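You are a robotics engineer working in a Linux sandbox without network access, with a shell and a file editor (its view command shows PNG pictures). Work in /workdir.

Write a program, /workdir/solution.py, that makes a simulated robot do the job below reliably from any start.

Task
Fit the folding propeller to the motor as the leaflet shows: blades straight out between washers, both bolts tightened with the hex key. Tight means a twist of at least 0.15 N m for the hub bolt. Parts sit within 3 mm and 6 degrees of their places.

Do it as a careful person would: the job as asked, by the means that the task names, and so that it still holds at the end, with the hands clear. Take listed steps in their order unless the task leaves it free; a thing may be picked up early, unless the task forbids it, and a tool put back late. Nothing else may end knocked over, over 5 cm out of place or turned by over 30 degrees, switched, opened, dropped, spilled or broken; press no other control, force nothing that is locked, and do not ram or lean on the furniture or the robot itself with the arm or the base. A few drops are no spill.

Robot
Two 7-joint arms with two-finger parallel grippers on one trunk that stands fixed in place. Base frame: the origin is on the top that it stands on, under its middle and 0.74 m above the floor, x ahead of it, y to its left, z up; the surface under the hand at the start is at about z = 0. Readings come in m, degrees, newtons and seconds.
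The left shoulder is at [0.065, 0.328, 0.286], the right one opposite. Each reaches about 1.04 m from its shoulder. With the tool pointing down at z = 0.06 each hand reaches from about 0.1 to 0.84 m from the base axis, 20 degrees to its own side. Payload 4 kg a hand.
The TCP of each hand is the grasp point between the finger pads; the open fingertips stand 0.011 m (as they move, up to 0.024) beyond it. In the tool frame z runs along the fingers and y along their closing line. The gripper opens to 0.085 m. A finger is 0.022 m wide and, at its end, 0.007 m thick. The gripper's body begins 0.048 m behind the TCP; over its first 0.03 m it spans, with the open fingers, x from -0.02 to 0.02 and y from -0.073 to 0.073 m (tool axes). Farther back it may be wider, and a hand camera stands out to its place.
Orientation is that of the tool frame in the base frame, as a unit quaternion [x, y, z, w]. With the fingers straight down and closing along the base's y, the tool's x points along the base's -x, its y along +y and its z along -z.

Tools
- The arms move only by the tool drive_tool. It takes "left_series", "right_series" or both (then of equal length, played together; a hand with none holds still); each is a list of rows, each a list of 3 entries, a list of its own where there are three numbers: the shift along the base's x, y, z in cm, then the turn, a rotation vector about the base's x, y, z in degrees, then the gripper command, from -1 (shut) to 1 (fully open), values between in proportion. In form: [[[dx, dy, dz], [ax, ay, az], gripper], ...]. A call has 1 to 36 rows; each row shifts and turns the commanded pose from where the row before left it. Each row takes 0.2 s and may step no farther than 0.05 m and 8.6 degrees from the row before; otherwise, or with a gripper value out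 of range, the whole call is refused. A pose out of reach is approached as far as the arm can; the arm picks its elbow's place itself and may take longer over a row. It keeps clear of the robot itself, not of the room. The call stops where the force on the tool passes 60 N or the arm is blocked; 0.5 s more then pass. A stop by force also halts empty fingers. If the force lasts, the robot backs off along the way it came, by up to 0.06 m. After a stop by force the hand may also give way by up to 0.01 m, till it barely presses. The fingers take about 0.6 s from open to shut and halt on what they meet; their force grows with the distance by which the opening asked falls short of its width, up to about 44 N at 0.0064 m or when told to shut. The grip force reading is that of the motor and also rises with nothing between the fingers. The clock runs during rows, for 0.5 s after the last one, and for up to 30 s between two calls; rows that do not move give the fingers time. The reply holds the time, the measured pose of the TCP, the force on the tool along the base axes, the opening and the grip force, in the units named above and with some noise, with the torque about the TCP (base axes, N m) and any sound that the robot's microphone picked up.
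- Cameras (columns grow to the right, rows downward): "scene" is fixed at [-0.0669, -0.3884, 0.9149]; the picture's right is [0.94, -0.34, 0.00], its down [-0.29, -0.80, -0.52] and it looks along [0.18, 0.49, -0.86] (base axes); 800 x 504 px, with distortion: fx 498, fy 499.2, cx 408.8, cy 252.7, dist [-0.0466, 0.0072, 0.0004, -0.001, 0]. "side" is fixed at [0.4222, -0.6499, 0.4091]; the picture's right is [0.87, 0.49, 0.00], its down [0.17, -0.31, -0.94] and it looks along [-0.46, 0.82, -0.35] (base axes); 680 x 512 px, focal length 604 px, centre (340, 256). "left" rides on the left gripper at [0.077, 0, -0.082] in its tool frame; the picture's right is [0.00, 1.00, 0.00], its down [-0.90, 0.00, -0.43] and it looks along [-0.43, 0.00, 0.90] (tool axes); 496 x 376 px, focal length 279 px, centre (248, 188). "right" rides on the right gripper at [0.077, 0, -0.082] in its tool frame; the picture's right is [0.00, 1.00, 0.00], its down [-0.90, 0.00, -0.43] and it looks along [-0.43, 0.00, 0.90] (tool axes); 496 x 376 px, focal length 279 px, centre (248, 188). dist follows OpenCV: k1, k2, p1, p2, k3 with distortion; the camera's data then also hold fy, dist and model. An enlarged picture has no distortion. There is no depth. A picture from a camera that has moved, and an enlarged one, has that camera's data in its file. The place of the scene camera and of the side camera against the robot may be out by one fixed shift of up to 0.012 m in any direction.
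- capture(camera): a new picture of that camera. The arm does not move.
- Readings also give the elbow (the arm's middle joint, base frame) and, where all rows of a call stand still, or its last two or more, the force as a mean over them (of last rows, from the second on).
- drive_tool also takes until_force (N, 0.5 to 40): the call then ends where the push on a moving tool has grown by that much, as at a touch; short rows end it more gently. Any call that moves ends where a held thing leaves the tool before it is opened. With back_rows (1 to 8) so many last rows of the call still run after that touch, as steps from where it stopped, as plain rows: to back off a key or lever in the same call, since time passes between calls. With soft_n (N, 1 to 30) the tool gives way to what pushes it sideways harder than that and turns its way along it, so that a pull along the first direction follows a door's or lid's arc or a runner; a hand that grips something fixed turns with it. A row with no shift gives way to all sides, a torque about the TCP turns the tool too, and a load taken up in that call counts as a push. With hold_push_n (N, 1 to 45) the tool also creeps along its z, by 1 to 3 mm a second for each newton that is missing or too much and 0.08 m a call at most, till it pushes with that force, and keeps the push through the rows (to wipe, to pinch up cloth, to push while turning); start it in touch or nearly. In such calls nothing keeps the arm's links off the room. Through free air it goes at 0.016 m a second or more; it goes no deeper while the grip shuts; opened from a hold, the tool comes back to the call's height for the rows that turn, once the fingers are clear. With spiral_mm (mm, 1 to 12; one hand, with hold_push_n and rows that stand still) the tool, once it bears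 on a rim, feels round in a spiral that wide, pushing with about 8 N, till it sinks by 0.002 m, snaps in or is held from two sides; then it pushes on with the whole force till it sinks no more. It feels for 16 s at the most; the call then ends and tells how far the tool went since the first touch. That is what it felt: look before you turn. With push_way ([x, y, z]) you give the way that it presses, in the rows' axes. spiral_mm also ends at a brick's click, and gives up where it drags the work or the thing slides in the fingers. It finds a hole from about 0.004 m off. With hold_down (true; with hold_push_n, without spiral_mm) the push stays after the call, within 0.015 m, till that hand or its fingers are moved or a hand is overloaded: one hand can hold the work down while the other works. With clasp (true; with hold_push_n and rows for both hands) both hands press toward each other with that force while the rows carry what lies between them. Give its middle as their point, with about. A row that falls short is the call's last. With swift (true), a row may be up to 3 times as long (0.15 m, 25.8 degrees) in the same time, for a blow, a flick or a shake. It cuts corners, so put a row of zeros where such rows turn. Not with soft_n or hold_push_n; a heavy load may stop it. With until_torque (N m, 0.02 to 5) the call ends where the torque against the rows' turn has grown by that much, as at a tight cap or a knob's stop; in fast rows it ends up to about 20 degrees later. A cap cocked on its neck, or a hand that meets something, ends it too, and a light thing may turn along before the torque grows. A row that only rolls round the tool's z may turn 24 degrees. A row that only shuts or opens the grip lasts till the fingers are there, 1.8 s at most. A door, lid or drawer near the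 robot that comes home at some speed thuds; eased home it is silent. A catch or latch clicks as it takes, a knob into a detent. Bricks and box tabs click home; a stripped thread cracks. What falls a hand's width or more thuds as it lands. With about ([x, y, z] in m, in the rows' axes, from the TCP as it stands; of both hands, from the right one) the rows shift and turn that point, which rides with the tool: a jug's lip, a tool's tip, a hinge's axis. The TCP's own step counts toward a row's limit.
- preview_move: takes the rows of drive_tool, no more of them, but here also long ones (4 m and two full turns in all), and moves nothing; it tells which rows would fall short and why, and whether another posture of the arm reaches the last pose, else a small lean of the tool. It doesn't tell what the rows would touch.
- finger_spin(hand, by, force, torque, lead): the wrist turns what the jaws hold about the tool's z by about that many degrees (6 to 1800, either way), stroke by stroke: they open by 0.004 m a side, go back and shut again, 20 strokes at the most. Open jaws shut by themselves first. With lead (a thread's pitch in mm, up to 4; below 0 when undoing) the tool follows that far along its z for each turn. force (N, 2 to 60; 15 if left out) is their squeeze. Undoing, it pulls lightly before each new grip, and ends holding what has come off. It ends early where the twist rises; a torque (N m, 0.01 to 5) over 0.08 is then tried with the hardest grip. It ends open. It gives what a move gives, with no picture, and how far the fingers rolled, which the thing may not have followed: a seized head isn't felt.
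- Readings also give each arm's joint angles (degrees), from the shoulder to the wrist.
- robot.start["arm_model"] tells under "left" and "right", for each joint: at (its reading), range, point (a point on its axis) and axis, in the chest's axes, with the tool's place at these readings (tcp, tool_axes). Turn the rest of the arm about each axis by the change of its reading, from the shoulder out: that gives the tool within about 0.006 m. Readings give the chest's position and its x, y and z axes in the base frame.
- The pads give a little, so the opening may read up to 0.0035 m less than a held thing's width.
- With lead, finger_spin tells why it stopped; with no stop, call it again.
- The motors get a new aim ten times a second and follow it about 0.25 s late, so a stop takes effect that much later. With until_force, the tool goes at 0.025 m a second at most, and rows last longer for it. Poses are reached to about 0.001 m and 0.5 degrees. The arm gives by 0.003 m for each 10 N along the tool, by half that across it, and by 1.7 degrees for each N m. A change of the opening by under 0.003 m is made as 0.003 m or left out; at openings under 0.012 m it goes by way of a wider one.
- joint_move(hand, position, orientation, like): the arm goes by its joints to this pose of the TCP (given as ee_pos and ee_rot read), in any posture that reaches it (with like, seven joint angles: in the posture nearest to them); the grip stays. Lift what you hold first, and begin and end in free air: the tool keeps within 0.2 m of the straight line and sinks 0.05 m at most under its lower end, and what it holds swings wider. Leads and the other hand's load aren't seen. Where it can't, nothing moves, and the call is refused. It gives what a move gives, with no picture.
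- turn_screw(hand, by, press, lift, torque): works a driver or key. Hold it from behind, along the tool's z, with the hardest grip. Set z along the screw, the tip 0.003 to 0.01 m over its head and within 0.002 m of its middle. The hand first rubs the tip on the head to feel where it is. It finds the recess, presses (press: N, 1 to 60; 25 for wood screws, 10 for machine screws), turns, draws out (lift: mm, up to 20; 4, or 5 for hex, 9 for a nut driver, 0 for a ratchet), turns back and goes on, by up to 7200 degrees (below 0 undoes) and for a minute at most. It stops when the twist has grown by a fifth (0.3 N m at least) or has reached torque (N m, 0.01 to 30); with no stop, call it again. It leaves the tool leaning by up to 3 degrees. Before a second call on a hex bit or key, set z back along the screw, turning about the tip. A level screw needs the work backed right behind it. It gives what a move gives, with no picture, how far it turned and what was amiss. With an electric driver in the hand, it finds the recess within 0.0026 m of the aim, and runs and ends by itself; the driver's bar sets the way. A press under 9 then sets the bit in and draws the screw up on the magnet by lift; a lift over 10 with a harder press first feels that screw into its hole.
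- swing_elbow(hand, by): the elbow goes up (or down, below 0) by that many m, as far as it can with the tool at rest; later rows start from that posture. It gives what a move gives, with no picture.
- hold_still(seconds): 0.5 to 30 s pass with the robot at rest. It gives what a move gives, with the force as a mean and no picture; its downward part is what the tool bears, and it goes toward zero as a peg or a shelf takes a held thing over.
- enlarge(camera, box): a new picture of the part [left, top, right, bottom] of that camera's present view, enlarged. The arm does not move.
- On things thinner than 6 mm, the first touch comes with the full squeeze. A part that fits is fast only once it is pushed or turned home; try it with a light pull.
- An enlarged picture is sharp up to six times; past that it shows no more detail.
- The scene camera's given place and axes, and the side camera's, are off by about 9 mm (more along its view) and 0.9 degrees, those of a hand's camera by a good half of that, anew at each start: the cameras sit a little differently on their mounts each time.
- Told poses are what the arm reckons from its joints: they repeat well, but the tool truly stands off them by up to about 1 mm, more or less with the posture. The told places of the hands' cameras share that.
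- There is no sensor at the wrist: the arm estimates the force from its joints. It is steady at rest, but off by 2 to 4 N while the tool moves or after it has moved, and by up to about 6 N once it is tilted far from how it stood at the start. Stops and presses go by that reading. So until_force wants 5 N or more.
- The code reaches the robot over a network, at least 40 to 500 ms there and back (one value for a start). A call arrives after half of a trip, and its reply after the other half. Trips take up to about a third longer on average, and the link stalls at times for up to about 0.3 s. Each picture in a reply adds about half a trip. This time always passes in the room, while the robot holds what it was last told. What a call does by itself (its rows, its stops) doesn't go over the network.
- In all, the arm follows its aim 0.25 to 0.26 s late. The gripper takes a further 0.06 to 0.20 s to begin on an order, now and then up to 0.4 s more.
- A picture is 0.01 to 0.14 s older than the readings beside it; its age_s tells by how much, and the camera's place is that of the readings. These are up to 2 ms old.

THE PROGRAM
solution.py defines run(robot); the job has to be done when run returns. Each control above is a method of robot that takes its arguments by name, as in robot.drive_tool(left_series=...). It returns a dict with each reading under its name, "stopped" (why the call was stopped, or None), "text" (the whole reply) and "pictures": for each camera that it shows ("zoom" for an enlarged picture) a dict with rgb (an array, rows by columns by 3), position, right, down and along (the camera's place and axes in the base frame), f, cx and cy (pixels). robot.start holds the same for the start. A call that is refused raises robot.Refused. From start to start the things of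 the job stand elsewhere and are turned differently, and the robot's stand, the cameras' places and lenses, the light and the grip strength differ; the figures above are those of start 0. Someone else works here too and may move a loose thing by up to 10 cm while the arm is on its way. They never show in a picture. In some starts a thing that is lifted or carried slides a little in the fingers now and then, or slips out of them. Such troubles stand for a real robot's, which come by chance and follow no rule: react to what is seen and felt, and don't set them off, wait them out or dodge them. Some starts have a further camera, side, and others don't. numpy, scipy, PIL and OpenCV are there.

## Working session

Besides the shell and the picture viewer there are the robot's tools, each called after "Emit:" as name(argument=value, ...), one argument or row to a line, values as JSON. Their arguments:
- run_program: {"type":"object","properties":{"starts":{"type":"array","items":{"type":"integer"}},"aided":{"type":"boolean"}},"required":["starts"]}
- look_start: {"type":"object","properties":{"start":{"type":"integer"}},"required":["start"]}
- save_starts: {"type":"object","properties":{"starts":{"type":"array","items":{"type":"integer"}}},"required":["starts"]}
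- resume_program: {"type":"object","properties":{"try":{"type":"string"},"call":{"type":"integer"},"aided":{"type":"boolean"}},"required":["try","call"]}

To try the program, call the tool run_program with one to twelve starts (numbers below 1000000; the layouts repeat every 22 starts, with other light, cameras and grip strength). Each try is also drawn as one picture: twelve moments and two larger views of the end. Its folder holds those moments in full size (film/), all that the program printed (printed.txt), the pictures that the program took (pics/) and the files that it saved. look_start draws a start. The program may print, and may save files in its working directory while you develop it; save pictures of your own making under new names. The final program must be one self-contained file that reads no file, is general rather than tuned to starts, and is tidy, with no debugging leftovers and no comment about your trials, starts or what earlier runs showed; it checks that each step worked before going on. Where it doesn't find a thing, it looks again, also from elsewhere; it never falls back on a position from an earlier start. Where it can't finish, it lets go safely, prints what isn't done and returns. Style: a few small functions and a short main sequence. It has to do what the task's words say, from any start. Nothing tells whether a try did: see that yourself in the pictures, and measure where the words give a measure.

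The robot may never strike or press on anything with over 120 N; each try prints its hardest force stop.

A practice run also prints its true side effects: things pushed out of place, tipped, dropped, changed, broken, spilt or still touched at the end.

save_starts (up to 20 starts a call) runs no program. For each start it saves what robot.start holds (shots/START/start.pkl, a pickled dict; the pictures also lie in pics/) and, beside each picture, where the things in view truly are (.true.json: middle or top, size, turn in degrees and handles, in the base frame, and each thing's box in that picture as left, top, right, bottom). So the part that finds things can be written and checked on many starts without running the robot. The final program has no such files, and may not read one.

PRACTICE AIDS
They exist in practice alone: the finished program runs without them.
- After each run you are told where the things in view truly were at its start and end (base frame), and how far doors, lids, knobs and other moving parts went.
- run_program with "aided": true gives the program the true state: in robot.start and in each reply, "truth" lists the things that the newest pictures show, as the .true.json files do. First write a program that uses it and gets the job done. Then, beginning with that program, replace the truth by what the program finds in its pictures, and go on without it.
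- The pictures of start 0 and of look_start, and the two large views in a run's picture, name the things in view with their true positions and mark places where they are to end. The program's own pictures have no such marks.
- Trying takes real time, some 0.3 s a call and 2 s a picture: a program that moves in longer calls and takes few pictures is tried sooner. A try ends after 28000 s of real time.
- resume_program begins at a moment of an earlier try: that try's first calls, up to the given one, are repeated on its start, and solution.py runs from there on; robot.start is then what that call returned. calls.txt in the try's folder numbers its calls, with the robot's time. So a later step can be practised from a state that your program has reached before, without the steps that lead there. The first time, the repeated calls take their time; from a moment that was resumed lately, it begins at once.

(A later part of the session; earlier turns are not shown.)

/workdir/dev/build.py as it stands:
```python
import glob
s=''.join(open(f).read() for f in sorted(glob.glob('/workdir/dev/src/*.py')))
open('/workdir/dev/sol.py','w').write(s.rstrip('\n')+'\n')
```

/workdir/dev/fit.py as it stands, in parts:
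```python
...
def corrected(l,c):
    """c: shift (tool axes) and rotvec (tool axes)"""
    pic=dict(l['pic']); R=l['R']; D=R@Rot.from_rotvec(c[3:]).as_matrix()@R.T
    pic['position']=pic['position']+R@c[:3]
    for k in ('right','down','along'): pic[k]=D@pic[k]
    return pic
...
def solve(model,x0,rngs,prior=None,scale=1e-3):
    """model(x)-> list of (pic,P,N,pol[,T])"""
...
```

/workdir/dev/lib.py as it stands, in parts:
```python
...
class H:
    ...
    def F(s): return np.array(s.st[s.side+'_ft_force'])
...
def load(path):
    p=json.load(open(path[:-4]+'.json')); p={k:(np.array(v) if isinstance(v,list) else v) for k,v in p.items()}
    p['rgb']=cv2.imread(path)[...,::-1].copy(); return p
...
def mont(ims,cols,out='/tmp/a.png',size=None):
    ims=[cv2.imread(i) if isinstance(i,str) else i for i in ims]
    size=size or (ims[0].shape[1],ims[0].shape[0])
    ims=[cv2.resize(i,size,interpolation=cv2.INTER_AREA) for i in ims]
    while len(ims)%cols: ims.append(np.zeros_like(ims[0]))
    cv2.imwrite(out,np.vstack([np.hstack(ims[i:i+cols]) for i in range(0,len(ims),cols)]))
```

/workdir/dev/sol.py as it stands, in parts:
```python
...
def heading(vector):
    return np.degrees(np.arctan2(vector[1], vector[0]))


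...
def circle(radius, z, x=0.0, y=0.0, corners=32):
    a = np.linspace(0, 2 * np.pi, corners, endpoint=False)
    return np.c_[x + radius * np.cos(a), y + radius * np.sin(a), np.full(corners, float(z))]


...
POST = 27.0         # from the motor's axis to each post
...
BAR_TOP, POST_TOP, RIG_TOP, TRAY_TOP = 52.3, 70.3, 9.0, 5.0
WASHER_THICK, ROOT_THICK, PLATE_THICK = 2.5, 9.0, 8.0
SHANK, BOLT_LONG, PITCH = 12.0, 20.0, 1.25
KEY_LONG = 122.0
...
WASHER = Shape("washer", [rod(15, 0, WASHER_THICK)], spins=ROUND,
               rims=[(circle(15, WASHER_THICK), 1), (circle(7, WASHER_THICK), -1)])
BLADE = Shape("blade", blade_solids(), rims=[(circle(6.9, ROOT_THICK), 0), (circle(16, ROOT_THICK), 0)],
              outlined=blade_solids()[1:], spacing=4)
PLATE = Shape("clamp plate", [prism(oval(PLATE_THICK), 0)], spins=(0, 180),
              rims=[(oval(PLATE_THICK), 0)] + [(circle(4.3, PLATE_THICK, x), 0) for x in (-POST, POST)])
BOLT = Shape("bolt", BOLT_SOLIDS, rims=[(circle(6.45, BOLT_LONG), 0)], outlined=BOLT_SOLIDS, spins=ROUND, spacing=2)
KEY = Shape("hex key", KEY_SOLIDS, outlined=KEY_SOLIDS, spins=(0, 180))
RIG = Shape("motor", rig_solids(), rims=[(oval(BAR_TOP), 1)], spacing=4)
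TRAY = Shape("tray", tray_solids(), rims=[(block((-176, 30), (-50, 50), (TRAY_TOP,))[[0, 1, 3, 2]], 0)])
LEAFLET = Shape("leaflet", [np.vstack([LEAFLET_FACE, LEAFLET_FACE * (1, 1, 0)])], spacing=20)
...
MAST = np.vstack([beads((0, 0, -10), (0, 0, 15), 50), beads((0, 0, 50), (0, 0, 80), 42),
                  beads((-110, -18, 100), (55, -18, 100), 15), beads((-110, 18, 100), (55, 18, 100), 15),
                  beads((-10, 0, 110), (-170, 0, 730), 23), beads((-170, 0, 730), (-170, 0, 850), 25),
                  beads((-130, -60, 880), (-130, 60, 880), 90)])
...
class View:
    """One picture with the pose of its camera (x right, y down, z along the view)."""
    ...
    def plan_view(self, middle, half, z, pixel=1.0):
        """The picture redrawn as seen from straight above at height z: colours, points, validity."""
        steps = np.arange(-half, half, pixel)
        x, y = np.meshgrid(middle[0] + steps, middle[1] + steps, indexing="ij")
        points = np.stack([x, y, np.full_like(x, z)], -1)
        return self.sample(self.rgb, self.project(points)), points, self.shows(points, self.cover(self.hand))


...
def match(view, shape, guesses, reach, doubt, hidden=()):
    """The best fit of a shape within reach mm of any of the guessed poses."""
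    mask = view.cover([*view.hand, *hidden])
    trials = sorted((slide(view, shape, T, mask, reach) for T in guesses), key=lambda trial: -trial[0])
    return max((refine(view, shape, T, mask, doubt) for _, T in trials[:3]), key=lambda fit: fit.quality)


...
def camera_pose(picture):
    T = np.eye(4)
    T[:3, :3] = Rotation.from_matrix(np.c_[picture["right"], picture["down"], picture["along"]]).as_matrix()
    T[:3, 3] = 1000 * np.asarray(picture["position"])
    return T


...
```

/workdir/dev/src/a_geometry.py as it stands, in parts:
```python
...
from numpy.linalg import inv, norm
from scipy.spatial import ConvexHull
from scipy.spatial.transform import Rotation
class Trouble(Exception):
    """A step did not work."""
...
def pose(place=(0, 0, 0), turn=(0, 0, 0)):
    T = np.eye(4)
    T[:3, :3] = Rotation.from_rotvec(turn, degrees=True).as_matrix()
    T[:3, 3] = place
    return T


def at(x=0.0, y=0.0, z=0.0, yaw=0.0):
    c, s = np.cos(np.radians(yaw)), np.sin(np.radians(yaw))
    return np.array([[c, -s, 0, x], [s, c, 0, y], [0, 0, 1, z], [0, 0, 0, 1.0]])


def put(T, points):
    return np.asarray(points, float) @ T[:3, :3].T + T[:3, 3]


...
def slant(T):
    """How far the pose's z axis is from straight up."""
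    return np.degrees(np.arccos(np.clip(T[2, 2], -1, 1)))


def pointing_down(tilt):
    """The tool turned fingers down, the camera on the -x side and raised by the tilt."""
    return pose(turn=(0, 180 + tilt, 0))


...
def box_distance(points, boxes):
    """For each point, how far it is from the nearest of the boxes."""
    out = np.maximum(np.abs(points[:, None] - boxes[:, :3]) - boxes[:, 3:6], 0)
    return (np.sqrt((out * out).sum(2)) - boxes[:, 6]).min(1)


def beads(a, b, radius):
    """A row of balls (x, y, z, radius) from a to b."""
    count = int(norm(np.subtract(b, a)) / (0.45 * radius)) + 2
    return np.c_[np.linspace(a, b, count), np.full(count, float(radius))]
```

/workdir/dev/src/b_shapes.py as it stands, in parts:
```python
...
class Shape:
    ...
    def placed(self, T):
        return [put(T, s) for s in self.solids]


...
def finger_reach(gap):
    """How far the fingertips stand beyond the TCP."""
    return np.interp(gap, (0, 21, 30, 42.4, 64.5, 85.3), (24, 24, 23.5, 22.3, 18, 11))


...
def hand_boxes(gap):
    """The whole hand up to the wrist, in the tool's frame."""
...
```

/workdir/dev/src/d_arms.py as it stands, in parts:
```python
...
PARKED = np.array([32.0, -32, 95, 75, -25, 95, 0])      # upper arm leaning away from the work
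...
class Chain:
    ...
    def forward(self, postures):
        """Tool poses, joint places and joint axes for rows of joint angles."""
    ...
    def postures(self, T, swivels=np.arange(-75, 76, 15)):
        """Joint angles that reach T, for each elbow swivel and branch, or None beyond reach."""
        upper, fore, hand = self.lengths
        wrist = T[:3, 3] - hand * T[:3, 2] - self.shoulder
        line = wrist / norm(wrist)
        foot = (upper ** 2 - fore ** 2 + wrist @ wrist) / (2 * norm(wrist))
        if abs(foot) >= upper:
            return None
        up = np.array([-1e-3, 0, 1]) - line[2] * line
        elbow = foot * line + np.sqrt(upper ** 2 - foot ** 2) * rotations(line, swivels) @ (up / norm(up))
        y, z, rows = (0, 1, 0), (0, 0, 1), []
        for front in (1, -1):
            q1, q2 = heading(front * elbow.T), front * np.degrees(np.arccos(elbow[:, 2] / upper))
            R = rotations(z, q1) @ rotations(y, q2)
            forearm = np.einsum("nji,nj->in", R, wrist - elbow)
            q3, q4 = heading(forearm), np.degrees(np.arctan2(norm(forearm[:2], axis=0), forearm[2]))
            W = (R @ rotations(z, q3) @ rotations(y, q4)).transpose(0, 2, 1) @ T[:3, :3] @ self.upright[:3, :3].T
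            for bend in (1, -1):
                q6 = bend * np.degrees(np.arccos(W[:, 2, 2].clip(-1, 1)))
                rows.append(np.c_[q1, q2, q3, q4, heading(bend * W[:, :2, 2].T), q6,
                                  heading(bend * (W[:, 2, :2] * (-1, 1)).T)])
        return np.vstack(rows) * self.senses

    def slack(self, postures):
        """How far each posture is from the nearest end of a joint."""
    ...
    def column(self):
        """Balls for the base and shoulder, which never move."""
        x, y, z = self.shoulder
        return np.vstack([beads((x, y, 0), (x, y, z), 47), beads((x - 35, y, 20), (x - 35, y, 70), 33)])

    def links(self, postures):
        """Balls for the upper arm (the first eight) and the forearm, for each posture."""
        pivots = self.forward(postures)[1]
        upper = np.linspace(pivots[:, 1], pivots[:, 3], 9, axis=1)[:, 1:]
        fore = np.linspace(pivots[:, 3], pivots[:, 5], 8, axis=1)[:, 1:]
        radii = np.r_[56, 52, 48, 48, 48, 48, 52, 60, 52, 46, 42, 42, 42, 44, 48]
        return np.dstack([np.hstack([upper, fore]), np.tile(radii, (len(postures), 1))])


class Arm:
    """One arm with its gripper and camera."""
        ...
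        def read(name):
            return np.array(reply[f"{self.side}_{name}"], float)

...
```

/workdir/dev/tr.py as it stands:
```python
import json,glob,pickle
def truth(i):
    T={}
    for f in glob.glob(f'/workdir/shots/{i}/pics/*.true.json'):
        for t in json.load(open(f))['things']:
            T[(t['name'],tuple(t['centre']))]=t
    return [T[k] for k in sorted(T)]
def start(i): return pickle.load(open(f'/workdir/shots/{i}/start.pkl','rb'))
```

View /tmp/a.png

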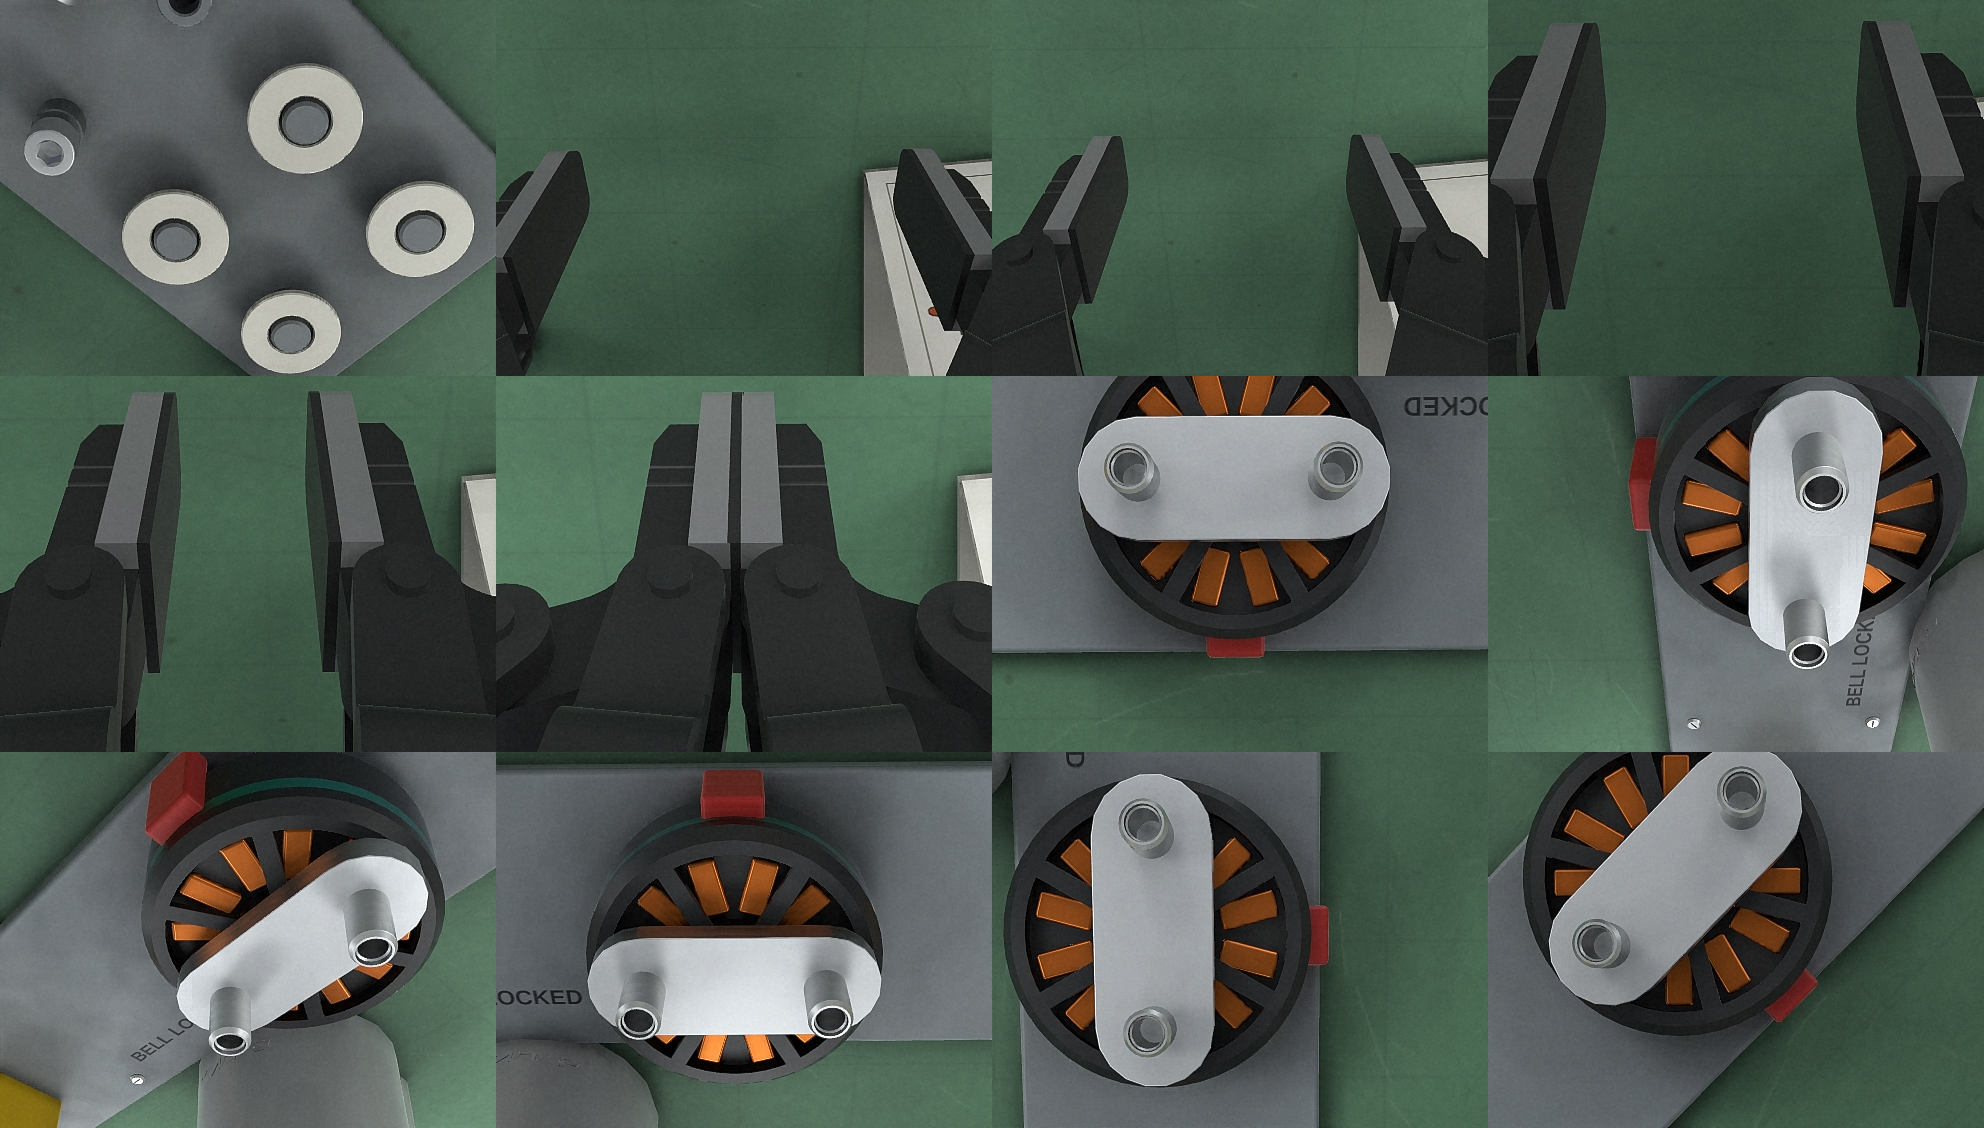

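```bash
cd /workdir; python3 - <<'EOF'
import re
p='dev/src/d_arms.py'
s=open(p).read()
s=s.replace('''        return np.vstack(rows) * self.senses

''','''        return self.polished(np.vstack(rows) * self.senses, T)

    def polished(self, postures, T):
        """Newton steps that take up the small side offsets of the links."""
        for _ in range(2):
            tools, pivots, axes = self.forward(postures)
            error = np.c_[(T[:3, 3] - tools[:, :3, 3]) / 300, np.cross(tools[:, :3, :3], T[:3, :3], axis=-2).sum(2) / 2]
            slope = np.dstack([np.cross(axes, tools[:, None, :3, 3] - pivots) / 300, axes])
            pull = np.linalg.solve(slope.transpose(0, 2, 1) @ slope + 1e-3 * np.eye(6), error[..., None])
            postures = postures + np.degrees(slope @ pull)[..., 0]
        return (postures + 180) % 360 - 180

''')
s=s.replace('''    def links(self, postures):
        """Balls for the upper arm (the first eight) and the forearm, for each posture."""
        pivots = self.forward(postures)[1]
''','''    def links(self, pivots):
        """Balls for the upper arm (the first eight) and the forearm, for each set of joint places."""
''').replace("np.tile(radii, (len(postures), 1))])","""np.tile(radii, (len(pivots), 1))])

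    def balls(self, posture):
        \"\"\"Balls round the whole arm and its hand.\"\"\"
        (tool,), pivots, _ = self.forward(posture[None])
        wrist, middle, tip = put(tool, [(0, 0, -self.lengths[2]), (25, 0, -130), (0, 0, -10)])
        return np.vstack([self.column(), self.links(pivots)[0], beads(wrist, middle, 50), beads(middle, tip, 85)])""")
open(p,'w').write(s)
EOF
cat > dev/src/e_room.py <<'EOF'
# ---------------------------------------------------------------- room

FAR = 25.0                  # clearances beyond this are all alike
SELF_MARGIN = 13.0          # what the robot keeps between its own parts
ZONE = (-220.0, 560.0)      # the arms stay between these x
HEADROOM = 135.0            # upper arms and forearms stay above all that lies on the table


class Thing:
    """A shape at a pose."""

    def __init__(self, shape, T):
        self.shape, self.pose = shape, T

    def solids(self):
        return self.shape.placed(self.pose)

    def balls(self, margin):
        points = put(self.pose, self.shape.points)
        return np.c_[points, np.full(len(points), 20.0 if self.shape is LEAFLET else margin)]


class Room:
    """The arms, and all that is known to stand round them."""

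    def __init__(self, robot):
        self.arms = [Arm(robot, "left"), Arm(robot, "right")]
        self.things = []
        self.views = []             # the pictures of the last survey
        self.ceiling = 0.0          # things not yet found may stand this high

    def every(self, shape):
        return [thing for thing in self.things if thing.shape is shape]

    def the(self, shape):
        return self.every(shape)[0]

    def other(self, arm):
        return self.arms[arm is self.arms[0]]


def box_clearance(T, boxes, balls):
    """How far boxes in the frame T are from the balls and from the table."""
    lowest = (put(T, boxes[:, :3])[:, 2] - boxes[:, 3:6] @ abs(T[2, :3]) - boxes[:, 6]).min()
    balls = balls[balls[:, 2] + balls[:, 3] > lowest - FAR]
    local, sizes = (balls[:, :3] - T[:3, 3]) @ T[:3, :3], boxes[:, 3:6] + boxes[:, 6:]
    room = balls[:, 3:] + FAR
    near = ((local > (boxes[:, :3] - sizes).min(0) - room) & (local < (boxes[:, :3] + sizes).max(0) + room)).all(1)
    return min(lowest, (box_distance(local[near], boxes) - balls[near, 3]).min(initial=FAR))


class Space:
    """The free space round one arm, with the other arm in a given posture."""

    def __init__(self, room, arm, margin=0.0, other=PARKED, without=None):
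        self.arm, self.ceiling = arm, room.ceiling
        robot = np.vstack([MAST, room.other(arm).chain.balls(other)]) + (0, 0, 0, SELF_MARGIN)
        things = [thing.balls(margin) for thing in room.things if thing is not without]
        self.column = arm.chain.column() + (0, 0, 0, SELF_MARGIN)
        self.balls = np.vstack([robot, self.column, *things])
        self.tall = np.vstack([robot, *(thing.balls(margin) for thing in room.every(LEAFLET))])

    def for_hand(self, T, boxes):
        return box_clearance(T, boxes, self.balls)

    def for_links(self, postures, boxes):
        """For each posture, the clearance of the upper arm and the forearm."""
        tools, pivots, _ = self.arm.chain.forward(postures)
        links = self.arm.chain.links(pivots)
        middles, radii = links[..., :3], links[..., 3]

        def to_balls(balls):
            return (cdist(middles.reshape(-1, 3), balls[:, :3]) - balls[:, 3]).min(1).reshape(radii.shape)

        upper = (middles[:, :8] - tools[:, None, :3, 3]) @ tools[:, :3, :3]
        to_hand = box_distance(upper.reshape(-1, 3), boxes).reshape(-1, 8) - SELF_MARGIN
        x, z = middles[..., 0], middles[..., 2]
        around = np.minimum.reduce([to_balls(self.tall), x - ZONE[0], ZONE[1] - x, z - HEADROOM])
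        return np.hstack([around - radii, to_hand - radii[:, :8], (to_balls(self.column) - radii)[:, 8:]]).min(1)

    def on_the_way(self, postures):
        """The least clearance of the arm, its hand and what it holds, over a row of postures."""
        arm, boxes = self.arm, hand_boxes(self.arm.gap)
        least = min(self.for_links(postures, boxes).min(), arm.chain.slack(postures).min())
        tools, pivots, _ = arm.chain.forward(postures)
        for T, links in zip(tools, arm.chain.links(pivots)):
            x, _, z = put(T, boxes[:, :3]).T
            least = min(least, self.for_hand(T, boxes), z.min() - 40 - self.ceiling + 15 * (self.ceiling == 0),
                        x.min() - 40 - ZONE[0], ZONE[1] - 40 - x.max())
            if arm.part:
                balls = np.vstack([self.balls, links + (0, 0, 0, SELF_MARGIN)])
                least = min(least, box_clearance(T @ arm.in_hand, arm.part.shape.boxes, balls))
            if least < -FAR:
                break
        return least


EOF
cat > dev/src/f_planning.py <<'EOF'
# ---------------------------------------------------------------- planning

RISE = 60.0         # each pick and each placing begins this far above its pose
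DICE = np.random.default_rng(1)

Grasp = namedtuple("Grasp", "in_hand width merit")      # in_hand: the part's pose in the tool's frame
Stop = namedtuple("Stop", "merit arm grasp pose posture")       # pose: the part's, turned as the hand meets it


def grasp(point, yaw, tilt, sink, width, merit=0.0):
    """Fingers either side of a point on a part's top, their lowest corner sink below it."""
    sine, cosine = abs(np.sin(np.radians(tilt))), np.cos(np.radians(tilt))
    inward = min(11.0, 0.5 * sink / max(sine, 1e-6))
    contact = (np.sign(tilt) * (inward - 11), 0, finger_reach(width) - (sink - inward * sine) / cosine)
    tool = at(*point, yaw) @ pointing_down(tilt) @ at(*np.negative(contact))
    return Grasp(inv(tool), width, merit - abs(tilt - 25) / 8 - 4 * (tilt < 0))


def grasps(thing):
    """The ways to take a part as it lies."""
    tilts = (0, 15, 25, 35, 45, -15, -30)
    if thing.shape is WASHER and thing.pose[2, 3] < 2:
        return [grasp((0, 0, WASHER_THICK), 0, 0, 1.7, 30)]
    if thing.shape is WASHER:
        return [grasp((0, 0, WASHER_THICK), 0, tilt, 4.5, 30) for tilt in tilts]
    if thing.shape is BLADE:
        return [grasp((0, 0, ROOT_THICK), way + skew, tilt, 6, 32, -abs(skew) / 10)
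                for way, skew, tilt in product((0, 180), (0, -20, 20), tilts)]
    if thing.shape is PLATE:
        return [grasp((x, 0, PLATE_THICK), 0, tilt, 5, 34, -abs(x) / 8) for x, tilt in product((0, -18, 18), tilts)]
    if thing.shape is BOLT and slant(thing.pose) > 45:
        return [grasp((0, 0, BOLT_LONG), 0, tilt, 8, 13) for tilt in (50, 55, 60)]
    if thing.shape is BOLT:
        return [grasp((0, 0, BOLT_LONG), 0, tilt, 7, 13) for tilt in tilts]
    return [grasp((0, 0, KEY_LONG), 0, tilt, 20, 18) for tilt in tilts]


def best_posture(space, poses, gap):
    """The best posture at poses[0] from which the open hand can pass through all the poses, and its merit."""
    chain, boxes = space.arm.chain, hand_boxes(gap)
    clearance = FAR
    for T in poses[::-1]:
        clearance = min(clearance, space.for_hand(T, boxes) if T[2, 2] < 0 else 0)
        if clearance < 0.5:
            return None
    sequence = [chain.postures(T) for T in poses]
    if any(postures is None for postures in sequence):
        return None
    slack = np.min([chain.slack(postures) for postures in sequence], 0)
    jump = np.abs(np.diff(sequence, axis=0)).max((0, 2), initial=0)
    rows = np.flatnonzero((slack > 4) & (jump < 45))
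    if len(rows) == 0:
        return None
    links = np.min([space.for_links(postures[rows], boxes) for postures in (sequence[0], sequence[-1])], 0)
    elbow = chain.forward(sequence[0][rows])[1][:, 3, 2]
    merits = np.minimum(slack[rows], 20) / 4 + np.minimum(links, FAR) / 5 + elbow / 40 - 100 * (links < 2)
    merits -= 3 * (sequence[0][rows, 5] < 0) + 3 * (sequence[0][rows, 1] < 0)
    best = np.argmax(merits)
    return (merits[best] + np.sqrt(clearance), sequence[0][rows[best]]) if links[best] >= 2 else None


def best_stop(space, shape, T, grip):
    """The best way for a hand to meet a part at the pose T with this grasp, or None."""
    stops = []
    for spin in shape.spins:
        turned = T @ at(yaw=spin)
        tool = turned @ inv(grip.in_hand)
        found = abs(tool[2, 1]) < 0.13 and best_posture(space, [at(z=RISE) @ tool, tool], grip.width + 12)
        if found:
            stops.append(Stop(found[0] + grip.merit, space.arm, grip, turned, found[1]))
    return max(stops, key=lambda stop: stop.merit, default=None)


def plan_move(room, thing, goal):
    """A stop to pick a part at and a stop to set it down at the goal, or None."""
    plans = []
    for arm in room.arms:
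        space = Space(room, arm, without=thing)
        for grip in grasps(thing):
            first = best_stop(space, thing.shape, thing.pose, grip)
            second = first and best_stop(space, thing.shape, goal, grip)
            if second:
                plans.append((first, second))
    return max(plans, key=lambda plan: min(stop.merit for stop in plan) + plan[1].merit, default=None)


def leg_clearance(space, a, b):
    swing = np.abs(b - a) @ (9, 9, 7, 7, 5, 5, 3)
    return space.on_the_way(np.linspace(a, b, int(swing / 15) + 2))


def route(space, start, goal):
    """Postures that lead from start to goal through free space, each leg straight in the joints."""
    least = min(0.0, *(space.on_the_way(posture[None]) for posture in (start, goal))) - 0.5
    trees = [[[start]], [[goal]]]       # each a list of paths from its root
    for attempt in range(600):
        grown, other = trees[attempt % 2], trees[1 - attempt % 2]
        path = grown[0]
        if attempt:
            aim = start + DICE.random() * (goal - start) + DICE.normal(0, 15 + attempt / 12, 7)
            path = min(grown, key=lambda p: norm(p[-1] - aim))
            aim = path[-1] + (aim - path[-1]) * min(1, DICE.uniform(15, 60) / norm(aim - path[-1]))
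            if leg_clearance(space, path[-1], aim) < least:
                continue
            path = path + [aim]
            grown.append(path)
        back = min(other, key=lambda p: norm(p[-1] - path[-1]))
        if leg_clearance(space, path[-1], back[-1]) >= least:
            whole = path + back[::-1]
            return shortened(space, whole[::-1] if attempt % 2 else whole, least)
    raise Trouble(f"the {space.arm.side} arm finds no free way")


def shortened(space, path, least):
    for i in range(len(path) - 1, 1, -1):
        if leg_clearance(space, path[0], path[i]) >= least:
            return [path[0]] + shortened(space, path[i:], least)
    return path[:1] + (shortened(space, path[1:], least) if len(path) > 1 else [])


def straight_pieces(chain, a, b):
    """Cuts a leg into pieces on which the tool goes nearly straight."""
    first, middle, last = chain.forward(np.linspace(a, b, 3))[0][:, :3, 3]
    if norm(middle - (first + last) / 2) < 35 and np.abs(b - a).max() < 130:
        return [b]
    return straight_pieces(chain, a, (a + b) / 2) + straight_pieces(chain, (a + b) / 2, b)


def travel(room, arm, goal):
    """Takes an arm to a posture, after parking the other one."""
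    other = room.other(arm)
    if goal is not PARKED and room.ceiling == 0 and np.abs(other.joints - PARKED).max() > 12:
        travel(room, other, PARKED)
    for _ in range(4):
        path = route(Space(room, arm, 15, other.joints, arm.part), arm.joints, goal)
        try:
            for a, b in zip(path, path[1:]):
                for posture in straight_pieces(arm.chain, a, b):
                    stopped = arm.swing(posture)
                    if stopped:
                        raise Trouble(f"the {arm.side} arm was stopped on its way: {stopped}")
            return
        except arm.robot.Refused as refusal:
            print("refused", refusal)
    raise Trouble(f"the {arm.side} arm refuses the way")


EOF
sed -i 's/^from scipy.spatial import ConvexHull/from scipy.spatial import ConvexHull\nfrom scipy.spatial.distance import cdist/' dev/src/a_geometry.py
python3 dev/build.py; cat dev/m1.py dev/m2.py; python3 -c "
import pickle; print(pickle.load(open('/workdir/dev/motors.pkl','rb')))
import sys; sys.path.insert(0,'dev')
from tr import *
for t in truth(2): print(t)
"
```

```text
from lib import *; from tr import *
np.set_printoptions(precision=3,suppress=True,linewidth=150)
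def ortho(pic,z,res=.002):
    X,Y=np.meshgrid(np.arange(-.1,.45,res),np.arange(-.9,.9,res),indexing='ij')
    P=np.stack([X,Y,0*X+z],-1); uv=(proj(pic,P)-.5).astype(np.float32)
    return cv2.remap(pic['rgb'],uv[...,0],uv[...,1],cv2.INTER_LINEAR),P
out={}
for i in range(20):
    pts=[]
    for j in (i,i+22):
        s=start(j)
        for c in ('scene','side'):
            im,P=ortho(s['pictures'][c],.032)
            h=cv2.cvtColor(im,cv2.COLOR_RGB2HSV)
            m=((h[...,0]>19)&(h[...,0]<33)&(h[...,1]>190)&(h[...,2]>50)).astype(np.uint8)
            n,lab,st,ce=cv2.connectedComponentsWithStats(m)
            q=[P[lab==k].mean(0)[:2] for k in range(1,n) if st[k,4]>250]
            if len(q)==2 and .33<np.linalg.norm(q[0]-q[1])<.45:
                q.sort(key=lambda p:p[1]); d=q[1]-q[0]; pts.append(np.r_[(q[0]+q[1])/2,np.degrees(np.arctan2(d[1],d[0])),np.linalg.norm(d)])
    T=truth(i)+truth(i+22); lf=[t for t in T if t['name']=='leaflet']; key=[t for t in T if 'key' in t['name']]
    m=np.median(pts,0) if pts else None; out[i]=m
    print(i,len(pts),m, 'base dist %.3f'%np.hypot(m[0]-.06,abs(m[1])-.33) if pts else '', [(l['centre'][:2],l['yaw']) for l in lf[:1]], [k['centre'][:2] for k in key[:1]])
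pickle.dump(out,open('motors.pkl','wb'))
from lib import *; from tr import *
ims=[]
for i,c in ((0,'side'),(13,'side'),(6,'side'),(14,'scene')):
    pic=start(i)['pictures'][c]; res=.0013
    X,Z=np.meshgrid(np.arange(-.35,.2,res),np.arange(.95,-.05,-res))
    uv=(proj(pic,np.stack([X,0*X,Z],-1))-.5).astype(np.float32)
    im=cv2.remap(pic['rgb'][...,::-1],uv[...,0],uv[...,1],cv2.INTER_LINEAR).copy()
    for x in np.arange(-.3,.2,.1): u=int((x+.35)/res); im[:,u]=(0,0,255); cv2.putText(im,'%.1f'%x,(u+2,12),0,.45,(0,255,255))
    for z in np.arange(0,.95,.1): v=int((.95-z)/res); im[v]=(0,0,255); cv2.putText(im,'%.1f'%z,(2,v-2),0,.45,(0,255,255))
    ims.append(im)
mont(ims,4)
{0: array([ 0.15479033,  0.24560296, 90.26469058,  0.35704803]), 1: array([ 0.13606809,  0.25895049, 89.97116033,  0.35499316]), 2: array([ 0.16120746,  0.26195543, 89.2305694 ,  0.36132511]), 3: array([ 0.16054859, -0.2535479 , 90.05267068,  0.35130205]), 4: array([ 0.1548718 , -0.23124811, 89.31696511,  0.35743318]), 5: array([ 0.13808521,  0.23833005, 89.66648772,  0.34819086]), 6: array([ 0.15570645,  0.2693557 , 88.61466568,  0.3580783 ]), 7: array([ 0.15113934, -0.25081638, 89.94649382,  0.35091739]), 8: array([ 0.18672477, -0.25761162, 90.3441262 ,  0.35045317]), 9: array([ 0.18590395, -0.1897619 , 90.27846463,  0.36002038]), 10: array([ 0.14347231,  0.26205454, 89.04103472,  0.36021933]), 11: array([ 0.15593042, -0.24890207, 89.40767157,  0.35048895]), 12: array([ 0.141981  , -0.25377934, 89.94933522,  0.35350539]), 13: array([ 0.13017426, -0.25160164, 89.8580376 ,  0.35933227]), 14: array([ 0.16630256,  0.27714313, 87.97985229,  0.36622504]), 15: None, 16: array([ 0.13822163,  0.22557658, 89.49166576,  0.36404486]), 17: array([ 0.16717501,  0.25405149, 89.99859885,  0.36287799]), 18: array([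 0.14658826,  0.25268689, 89.77946367,  0.35380616]), 19: array([ 0.18779016,  0.17253743, 90.06469883,  0.36828519])}
{'name': 'clamp plate', 'centre': [0.032, 0.178, 0.004], 'size': [0.087, 0.034, 0.008], 'yaw': 147.0, 'tilt': 0, 'foot_top_z': [0.0, 0.008]}
{'name': 'hub bolt', 'centre': [0.145, -0.125, 0.015], 'size': [0.013, 0.013, 0.02], 'yaw': -90.0, 'tilt': 0, 'foot_top_z': [0.005, 0.025]}
{'name': 'hub bolt', 'centre': [0.168, -0.077, 0.012], 'size': [0.013, 0.013, 0.02], 'yaw': 68.0, 'tilt': 90, 'foot_top_z': [0.005, 0.018]}
{'name': 'leaflet', 'centre': [0.39, 0.186, 0.133], 'size': [0.42, 0.193, 0.265], 'yaw': -94.0, 'tilt': 0, 'foot_top_z': [0.0, 0.265], 'box': [0, 57, 140, 298]}
{'name': 'nylon washer', 'centre': [0.055, -0.125, 0.016], 'size': [0.03, 0.03, 0.002], 'yaw': -90.0, 'tilt': 0, 'foot_top_z': [0.015, 0.018]}
{'name': 'nylon washer', 'centre': [0.055, -0.075, 0.016], 'size': [0.03, 0.03, 0.002], 'yaw': -90.0, 'tilt': 0, 'foot_top_z': [0.015, 0.018]}
{'name': 'nylon washer', 'centre': [0.102, -0.125, 0.016], 'size': [0.03, 0.03, 0.002], 'yaw': -90.0, 'tilt': 0, 'foot_top_z': [0.015, 0.018]}
{'name': 'nylon washer', 'centre': [0.122, -0.071, 0.012], 'size': [0.03, 0.03, 0.002], 'yaw': -87.0, 'tilt': 22, 'foot_top_z': [0.004, 0.019]}
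{'name': 'propeller blade', 'centre': [0.135, 0.707, 0.007], 'size': [0.251, 0.042, 0.013], 'yaw': 24.0, 'tilt': 0, 'foot_top_z': [0.0, 0.014], 'box': [382, 0, 401, 18]}
{'name': 'propeller blade', 'centre': [0.226, 0.511, 0.007], 'size': [0.251, 0.042, 0.013], 'yaw': -34.0, 'tilt': 0, 'foot_top_z': [0.0, 0.014], 'box': [153, 0, 216, 85]}
{'name': 't-handle hex key', 'centre': [0.205, -0.1, 0.066], 'size': [0.08, 0.018, 0.122], 'yaw': -90.0, 'tilt': 0, 'foot_top_z': [0.005, 0.127]}
{'name': 'washer carton', 'centre': [0.545, 0.755, 0.035], 'size': [0.15, 0.1, 0.07], 'yaw': -86.0, 'tilt': 0, 'foot_top_z': [0.0, 0.07], 'box': [311, 187, 428, 267]}
```

```bash
cd /workdir; cat > dev/fake.py <<'EOF'
from sol import *
import tr
MOTOR={**{i:(155,250) for i in (0,2,5,6,10,14,15,17)},**{i:(155,-250) for i in (3,4,11)},**{i:(145,250) for i in (1,16,18)},**{i:(145,-250) for i in (7,12,13)},8:(195,-250),9:(195,-200),19:(195,200)}
class FakeRobot:
    def __init__(s,i): s.start=tr.start(i)
def things_of(T,layout):
    out=[]; seen=set()
    for t in T:
        c=1000*np.array(t['centre']); n=t['name']; y=t['yaw']
        if (n,tuple(c)) in seen: continue
        seen.add((n,tuple(c)))
        if n=='clamp plate': out.append(Thing(PLATE,at(c[0],c[1],0,y)))
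        if n=='propeller blade': out.append(Thing(BLADE,at(c[0],c[1],0,y)@at(-109.5)))
        if n=='leaflet': out.append(Thing(LEAFLET,at(c[0],c[1],0,y+90)@at(-96.5)))
        if 'key' in n:
            out.append(Thing(KEY,at(c[0],c[1],5,y))); out.append(Thing(TRAY,at(c[0],c[1],0,y+90)))
        if n=='hub bolt':
            out.append(Thing(BOLT,at(c[0],c[1],5) if t['tilt']<45 else at(c[0],c[1],11.5,y-90)@pose(turn=(0,90,0))@at(z=-10)))
        if n=='nylon washer':
            out.append(Thing(WASHER,at(c[0],c[1],15) if t['tilt']<5 else at(*c,-11)@pose(turn=(0,22,0))@at(z=-1.25)))
    out.append(Thing(RIG,at(*MOTOR[layout],0,90)))
    return out
def room_of(i):
    room=Room(FakeRobot(i)); T=tr.truth(i%22)+tr.truth(i%22+22)
    room.things=things_of(T,i%22); return room
def describe(stop):
    T=stop.pose@inv(stop.grasp.in_hand); tilt=np.degrees(np.arcsin(T[2,0]))
    return f"{stop.arm.side[0]} m{stop.merit:.0f} t{tilt:.0f} yaw{heading(np.cross(T[:3,1],(0,0,1))):.0f}"
EOF
cat > dev/p1.py <<'EOF'
from fake import *
import time,sys
for i in map(int,sys.argv[1:]):
    room=room_of(i); rig=room.the(RIG).pose
    print('layout',i,[ (s.name,len(room.every(s))) for s in (WASHER,BLADE,PLATE,BOLT,LEAFLET)])
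    z=BAR_TOP; goals=[]
    for shape,th in ((WASHER,WASHER_THICK),(BLADE,ROOT_THICK),(WASHER,WASHER_THICK)):
        goals+=[(shape,rig@at(yaw=a)@at(POST,0,z)) for a in (0,180)]; z+=th
    goals+=[(PLATE,rig@at(z=z))]+[(BOLT,rig@at(x,0,70)) for x in (POST,-POST)]
    done=[]
    for shape,goal in goals:
        t=time.time(); free=[t for t in room.every(shape) if t not in done]
        if not free: print('  missing',shape.name); continue
        thing=free[0]; plan=plan_move(room,thing,goal)
        print('  ',shape.name,thing.pose[:3,3].round(),'%.0f'%slant(thing.pose),'->',goal[:2,3].round(),plan and [describe(s) for s in plan],'%.1fs'%(time.time()-t))
        thing.pose=goal; done.append(thing)
EOF
cd dev; python3 -c "
from tr import *
for t in truth(0): print(t['name'],t['centre'],t['yaw'],t['tilt'])"; export OMP_NUM_THREADS=1; python3 p1.py 0 1 3 9
```

```text
clamp plate [0.099, -0.218, 0.004] -146.0 0
hub bolt [0.145, -0.075, 0.015] -90.0 0
hub bolt [0.171, -0.114, 0.012] -83.0 90
leaflet [0.467, 0.18, 0.133] -84.0 0
nylon washer [0.055, -0.125, 0.016] -90.0 0
nylon washer [0.055, -0.075, 0.016] -90.0 0
nylon washer [0.102, -0.125, 0.016] -90.0 0
nylon washer [0.102, -0.075, 0.016] -90.0 0
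propeller blade [0.192, 0.681, 0.007] 6.0 0
propeller blade [0.197, 0.548, 0.007] 4.0 0
t-handle hex key [0.205, -0.1, 0.066] -90.0 0
tape measure [0.52, -0.27, 0.033] -107.0 1
layout 0 [('washer', 4), ('blade', 2), ('clamp plate', 1), ('bolt', 2), ('leaflet', 1)]
   washer [  55. -125.   15.] 0 -> [155. 277.] ['r m28 t25 yaw60', 'r m28 t25 yaw-90'] 4.4s
   washer [ 55. -75.  15.] 0 -> [155. 223.] ['l m27 t25 yaw-60', 'l m26 t25 yaw-60'] 2.1s
   blade [ 83. 670.   0.] 0 -> [155. 277.] ['l m22 t45 yaw-174', 'l m24 t45 yaw-90'] 1.0s
   blade [ 88. 540.   0.] 0 -> [155. 223.] ['l m25 t25 yaw4', 'l m26 t25 yaw-90'] 0.5s
   washer [ 102. -125.   15.] 0 -> [155. 277.] ['r m29 t25 yaw60', 'r m28 t25 yaw-90'] 5.3s
   washer [102. -75.  15.] 0 -> [155. 223.] ['l m28 t25 yaw-45', 'l m27 t25 yaw-45'] 4.5s
   clamp plate [  99. -218.    0.] 0 -> [155. 250.] ['r m24 t35 yaw34', 'r m29 t35 yaw-90'] 0.6s
   bolt [145. -75.   5.] 0 -> [155. 277.] ['r m29 t25 yaw105', 'r m29 t25 yaw-75'] 3.8s
   bolt [ 181. -113.   11.] 90 -> [155. 223.] None 0.0s
layout 1 [('washer', 4), ('blade', 2), ('clamp plate', 1), ('bolt', 2), ('leaflet', 0)]
   washer [198. 575.  15.] 0 -> [145. 277.] ['l m26 t45 yaw-30', 'l m23 t45 yaw-75'] 2.9s
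   washer [198. 625.  15.] 0 -> [145. 223.] ['l m30 t25 yaw150', 'l m26 t25 yaw-60'] 3.1s
   blade [289. -49.   0.] 0 -> [145. 277.] ['r m25 t35 yaw-17', 'r m27 t35 yaw-90'] 1.2s
   blade [  96. -134.    0.] 0 -> [145. 223.] ['l m27 t25 yaw-12', 'l m26 t25 yaw-90'] 1.1s
   washer [245. 575.  15.] 0 -> [145. 277.] ['l m26 t45 yaw-45', 'l m24 t45 yaw-30'] 3.2s
   washer [245. 625.  15.] 0 -> [145. 223.] ['l m30 t25 yaw150', 'l m26 t25 yaw-45'] 3.5s
   clamp plate [262. 170.   0.] 0 -> [145. 250.] ['r m27 t25 yaw-158', 'r m30 t25 yaw-90'] 1.3s
   bolt [132. 574.  11.] 90 -> [145. 277.] None 0.0s
   bolt [164. 613.  11.] 90 -> [145. 223.] None 0.0s
layout 3 [('washer', 4), ('blade', 2), ('clamp plate', 1), ('bolt', 2), ('leaflet', 1)]
   washer [  55. -625.   15.] 0 -> [ 155. -223.] ['r m29 t25 yaw-165', 'r m26 t25 yaw60'] 4.5s
   washer [  55. -575.   15.] 0 -> [ 155. -277.] ['r m25 t45 yaw-45', 'r m23 t45 yaw75'] 3.5s
   blade [170. 138.   0.] 0 -> [ 155. -223.] ['r m25 t25 yaw47', 'r m26 t25 yaw90'] 1.9s
   blade [155.  55.   0.] 0 -> [ 155. -277.] ['l m21 t-0 yaw-33', 'l m20 t-0 yaw-110'] 0.7s
   washer [ 102. -625.   15.] 0 -> [ 155. -223.] ['r m29 t25 yaw-120', 'r m27 t25 yaw45'] 4.7s
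   washer [ 102. -575.   15.] 0 -> [ 155. -277.] ['r m28 t35 yaw-150', 'r m25 t35 yaw30'] 4.1s
   clamp plate [  56. -119.    0.] 0 -> [ 155. -250.] ['l m23 t25 yaw-58', 'l m30 t25 yaw90'] 0.8s
   bolt [ 145. -575.    5.] 0 -> [ 155. -223.] ['r m29 t25 yaw-120', 'r m28 t25 yaw45'] 4.1s
   bolt [ 167. -615.   11.] 90 -> [ 155. -277.] None 0.0s
layout 9 [('washer', 4), ('blade', 2), ('clamp plate', 1), ('bolt', 2), ('leaflet', 0)]
   washer [248. 125.  15.] 0 -> [ 195. -173.] ['l m29 t25 yaw30', 'l m29 t25 yaw90'] 7.4s
   washer [248. 175.  15.] 0 -> [ 195. -227.] ['l m29 t25 yaw15', 'l m28 t25 yaw90'] 5.1s
   blade [ 282. -450.    0.] 0 -> [ 195. -173.] None 0.6s
   blade [ 290. -671.    0.] 0 -> [ 195. -227.] ['r m27 t25 yaw-12', 'r m27 t25 yaw90'] 0.8s
   washer [295. 125.  15.] 0 -> [ 195. -173.] ['l m30 t25 yaw-120', 'l m29 t25 yaw105'] 7.0s
   washer [295. 175.  15.] 0 -> [ 195. -227.] ['l m30 t25 yaw30', 'l m28 t25 yaw90'] 6.8s
   clamp plate [324.  -4.   0.] 0 -> [ 195. -200.] ['l m27 t25 yaw155', 'l m31 t25 yaw90'] 1.8s
   bolt [205. 125.   5.] 0 -> [ 195. -173.] ['l m29 t25 yaw0', 'l m30 t25 yaw105'] 5.9s
   bolt [205. 175.   5.] 0 -> [ 195. -227.] ['l m29 t25 yaw-30', 'l m29 t25 yaw105'] 5.2s/workdir/dev/sol.py:436: RuntimeWarning: invalid value encountered in arccos
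  q1, q2 = heading(front * elbow.T), front * np.degrees(np.arccos(elbow[:, 2] / upper))
```

```bash
cd /workdir/dev; cat c7.py | head -40; python3 -c "
import pickle
L=pickle.load(open('/workdir/runs/008_start0/log.pkl','rb'))
print(len(L),[list(l.keys()) for l in L[:1]],[l.get('tag') for l in L])
"
```

```text
from c5 import *
L8=pickle.load(open('../runs/008_start0/log.pkl','rb')); L9=pickle.load(open('../runs/009_start0/log.pkl','rb'))
cr=np.load('cal8.npy')
V=[corrected(l,cr) for l in L9]
k=496/460
def pt(*o): return tri([(V[i],(u-460*((i-3)%4))*k,(v-349*((i-3)//4))*k) for i,u,v in o])*1000
print('lip outer top',pt((11,321,740),(12,794,985),(13,1052,996)), pt((11,247,740),(12,794,927),(13,1118,996)))
print('lip other',pt((11,321,982),(12,570,985),(13,1035,828)))
print('screw',pt((11,443,1017),(12,554,961),(13,936,909)))
print('base corner',onz(V[12],(480-460)*k,(755-698)*k,.008)*1000,onz(V[12],(881-460)*k,(755-698)*k,.008)*1000)
def onplane(pic,u,v,ax,val):
    d=ray(pic,u,v); return (pic['position']+d*(val-pic['position'][ax])/d[ax])*1000
print('saddle',onplane(V[12],(680-460)*k,(920-698)*k,1,.0635),onplane(V[12],(680-460)*k,(811-698)*k,1,.0635))
print('tray corners',[onz(V[9],(u-920)*k,(v-349)*k,.005)*1000 for u,v in ((1032,366),(1255,364),(1075,656),(1221,656))])
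M=[corrected(l,cr) for l in L8 if l['tag']=='motor']
m=lambda x:[(pic,*circ([.1554,.2507,x[0]],x[1],48),0) for pic in M]
for r0 in (.036,.041,.044): x,r=solve(m,[.04,r0],[6,3,2]); print('bell',x*1000,np.median(abs(r)))
from tr import *
pic=start(13)['pictures']['side']; 
m=lambda x:sum([[(pic,*line([x[0]-s*x[3],x[1]-.035,x[2]],[x[0]-s*x[3],x[1]+.035,x[2]],[-s,0,0]),0),(pic,*line([x[0]-.005,x[1]-s*x[4],x[2]],[x[0]+.005,x[1]-s*x[4],x[2]],[0,-s,0]),0)] for pic in V[8:9] for s in (1,-1)],[])
x,r=solve(m,[.205,-.1,.12,.009,.04],[10,5],prior=np.array([1,1,1e-5,1,1]));print('handle',x*1000)
im=[]
for i in (0,6):
    pic=start(i)['pictures']['side']; a=pic['rgb'][...,::-1].copy()
    for x in (.55,.6,.65,.7):
        uv=proj(pic,np.array([[x,.3,0],[x,.88,0],[x,.88,.5]])).astype(np.int32); cv2.polylines(a,[uv],False,(0,0,255))
    im.append(a)
pic=start(7)['pictures']['scene']; a=pic['rgb'][...,::-1].copy()
for x in (-.25,-.3,-.35,-.4,.35,.4):
    uv=proj(pic,np.array([[x,y,0] for y in np.linspace(.1,-.85,9)])).astype(np.int32); cv2.polylines(a,[uv],False,(0,0,255))
mont([a],1)
24 [['tag', 'side', 'pic', 'p', 'R', 'q', 'gap']] ['blade', 'blade', 'root', 'root', 'root', 'root', 'tray', 'tray', 'tray', 'tray', 'tray', 'tray', 'tray', 'finger', 'finger', 'finger', 'finger', 'finger', 'motor', 'motor', 'motor', 'motor', 'motor', 'motor']
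```

```bash
cd /workdir/dev; grep -n "def corrected" -A8 *.py | head -14; cat > c8.py <<'EOF'
from lib import *
from sol import *
import fit as F
L8=pickle.load(open('../runs/008_start0/log.pkl','rb')); cr=np.load('cal8.npy')
ims=[]
for l in L8:
    if l['tag']!='motor': continue
    pic=F.corrected(l,cr); v=View(pic,camera_pose(pic))
    f=match(v,RIG,[at(155,250,0,90)],5,(5,5,.01,.01,.01,2)); print(f.pose[:3,3].round(2),heading(f.pose[:,0]).round(2),f.quality)
    for x in (-27,27):
        im,P,ok=v.plan_view(put(f.pose,(x,0,0)),10,POST_TOP,1/16)
        im=im[...,::-1].copy()
        for r in (4,5,6.5):
            for a in range(0,360,30): cv2.circle(im,(int(160+16*r*np.cos(np.radians(a))),int(160+16*r*np.sin(np.radians(a)))),1,(0,0,255))
        ims.append(im)
mont(ims,6)
EOF
python3 c8.py
```

```text
fit.py:5:def corrected(l,c):
fit.py-6-    """c: shift (tool axes) and rotvec (tool axes)"""
fit.py-7-    pic=dict(l['pic']); R=l['R']; D=R@Rot.from_rotvec(c[3:]).as_matrix()@R.T
fit.py-8-    pic['position']=pic['position']+R@c[:3]
fit.py-9-    for k in ('right','down','along'): pic[k]=D@pic[k]
fit.py-10-    return pic
fit.py-11-def circ(c,r,n=48,a0=0,a1=360):
fit.py-12-    a=np.radians(np.linspace(a0,a1,n,endpoint=False)); 
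fit.py-13-    return np.array(c)+r*np.c_[np.cos(a),np.sin(a),0*a], np.c_[np.cos(a),np.sin(a),0*a]
[155.54 250.61  -0.  ] 89.98 0.948051948051948
[155.29 250.57  -0.  ] 89.85 0.9191176470588235
[155.55 250.4   -0.  ] 89.96 0.8846153846153846
[155.72 250.95  -0.  ] 90.05 0.8776978417266187
[155.47 250.6   -0.  ] 90.02 0.9607843137254902
[155.75 251.    -0.  ] 90.04 0.8913043478260869
```

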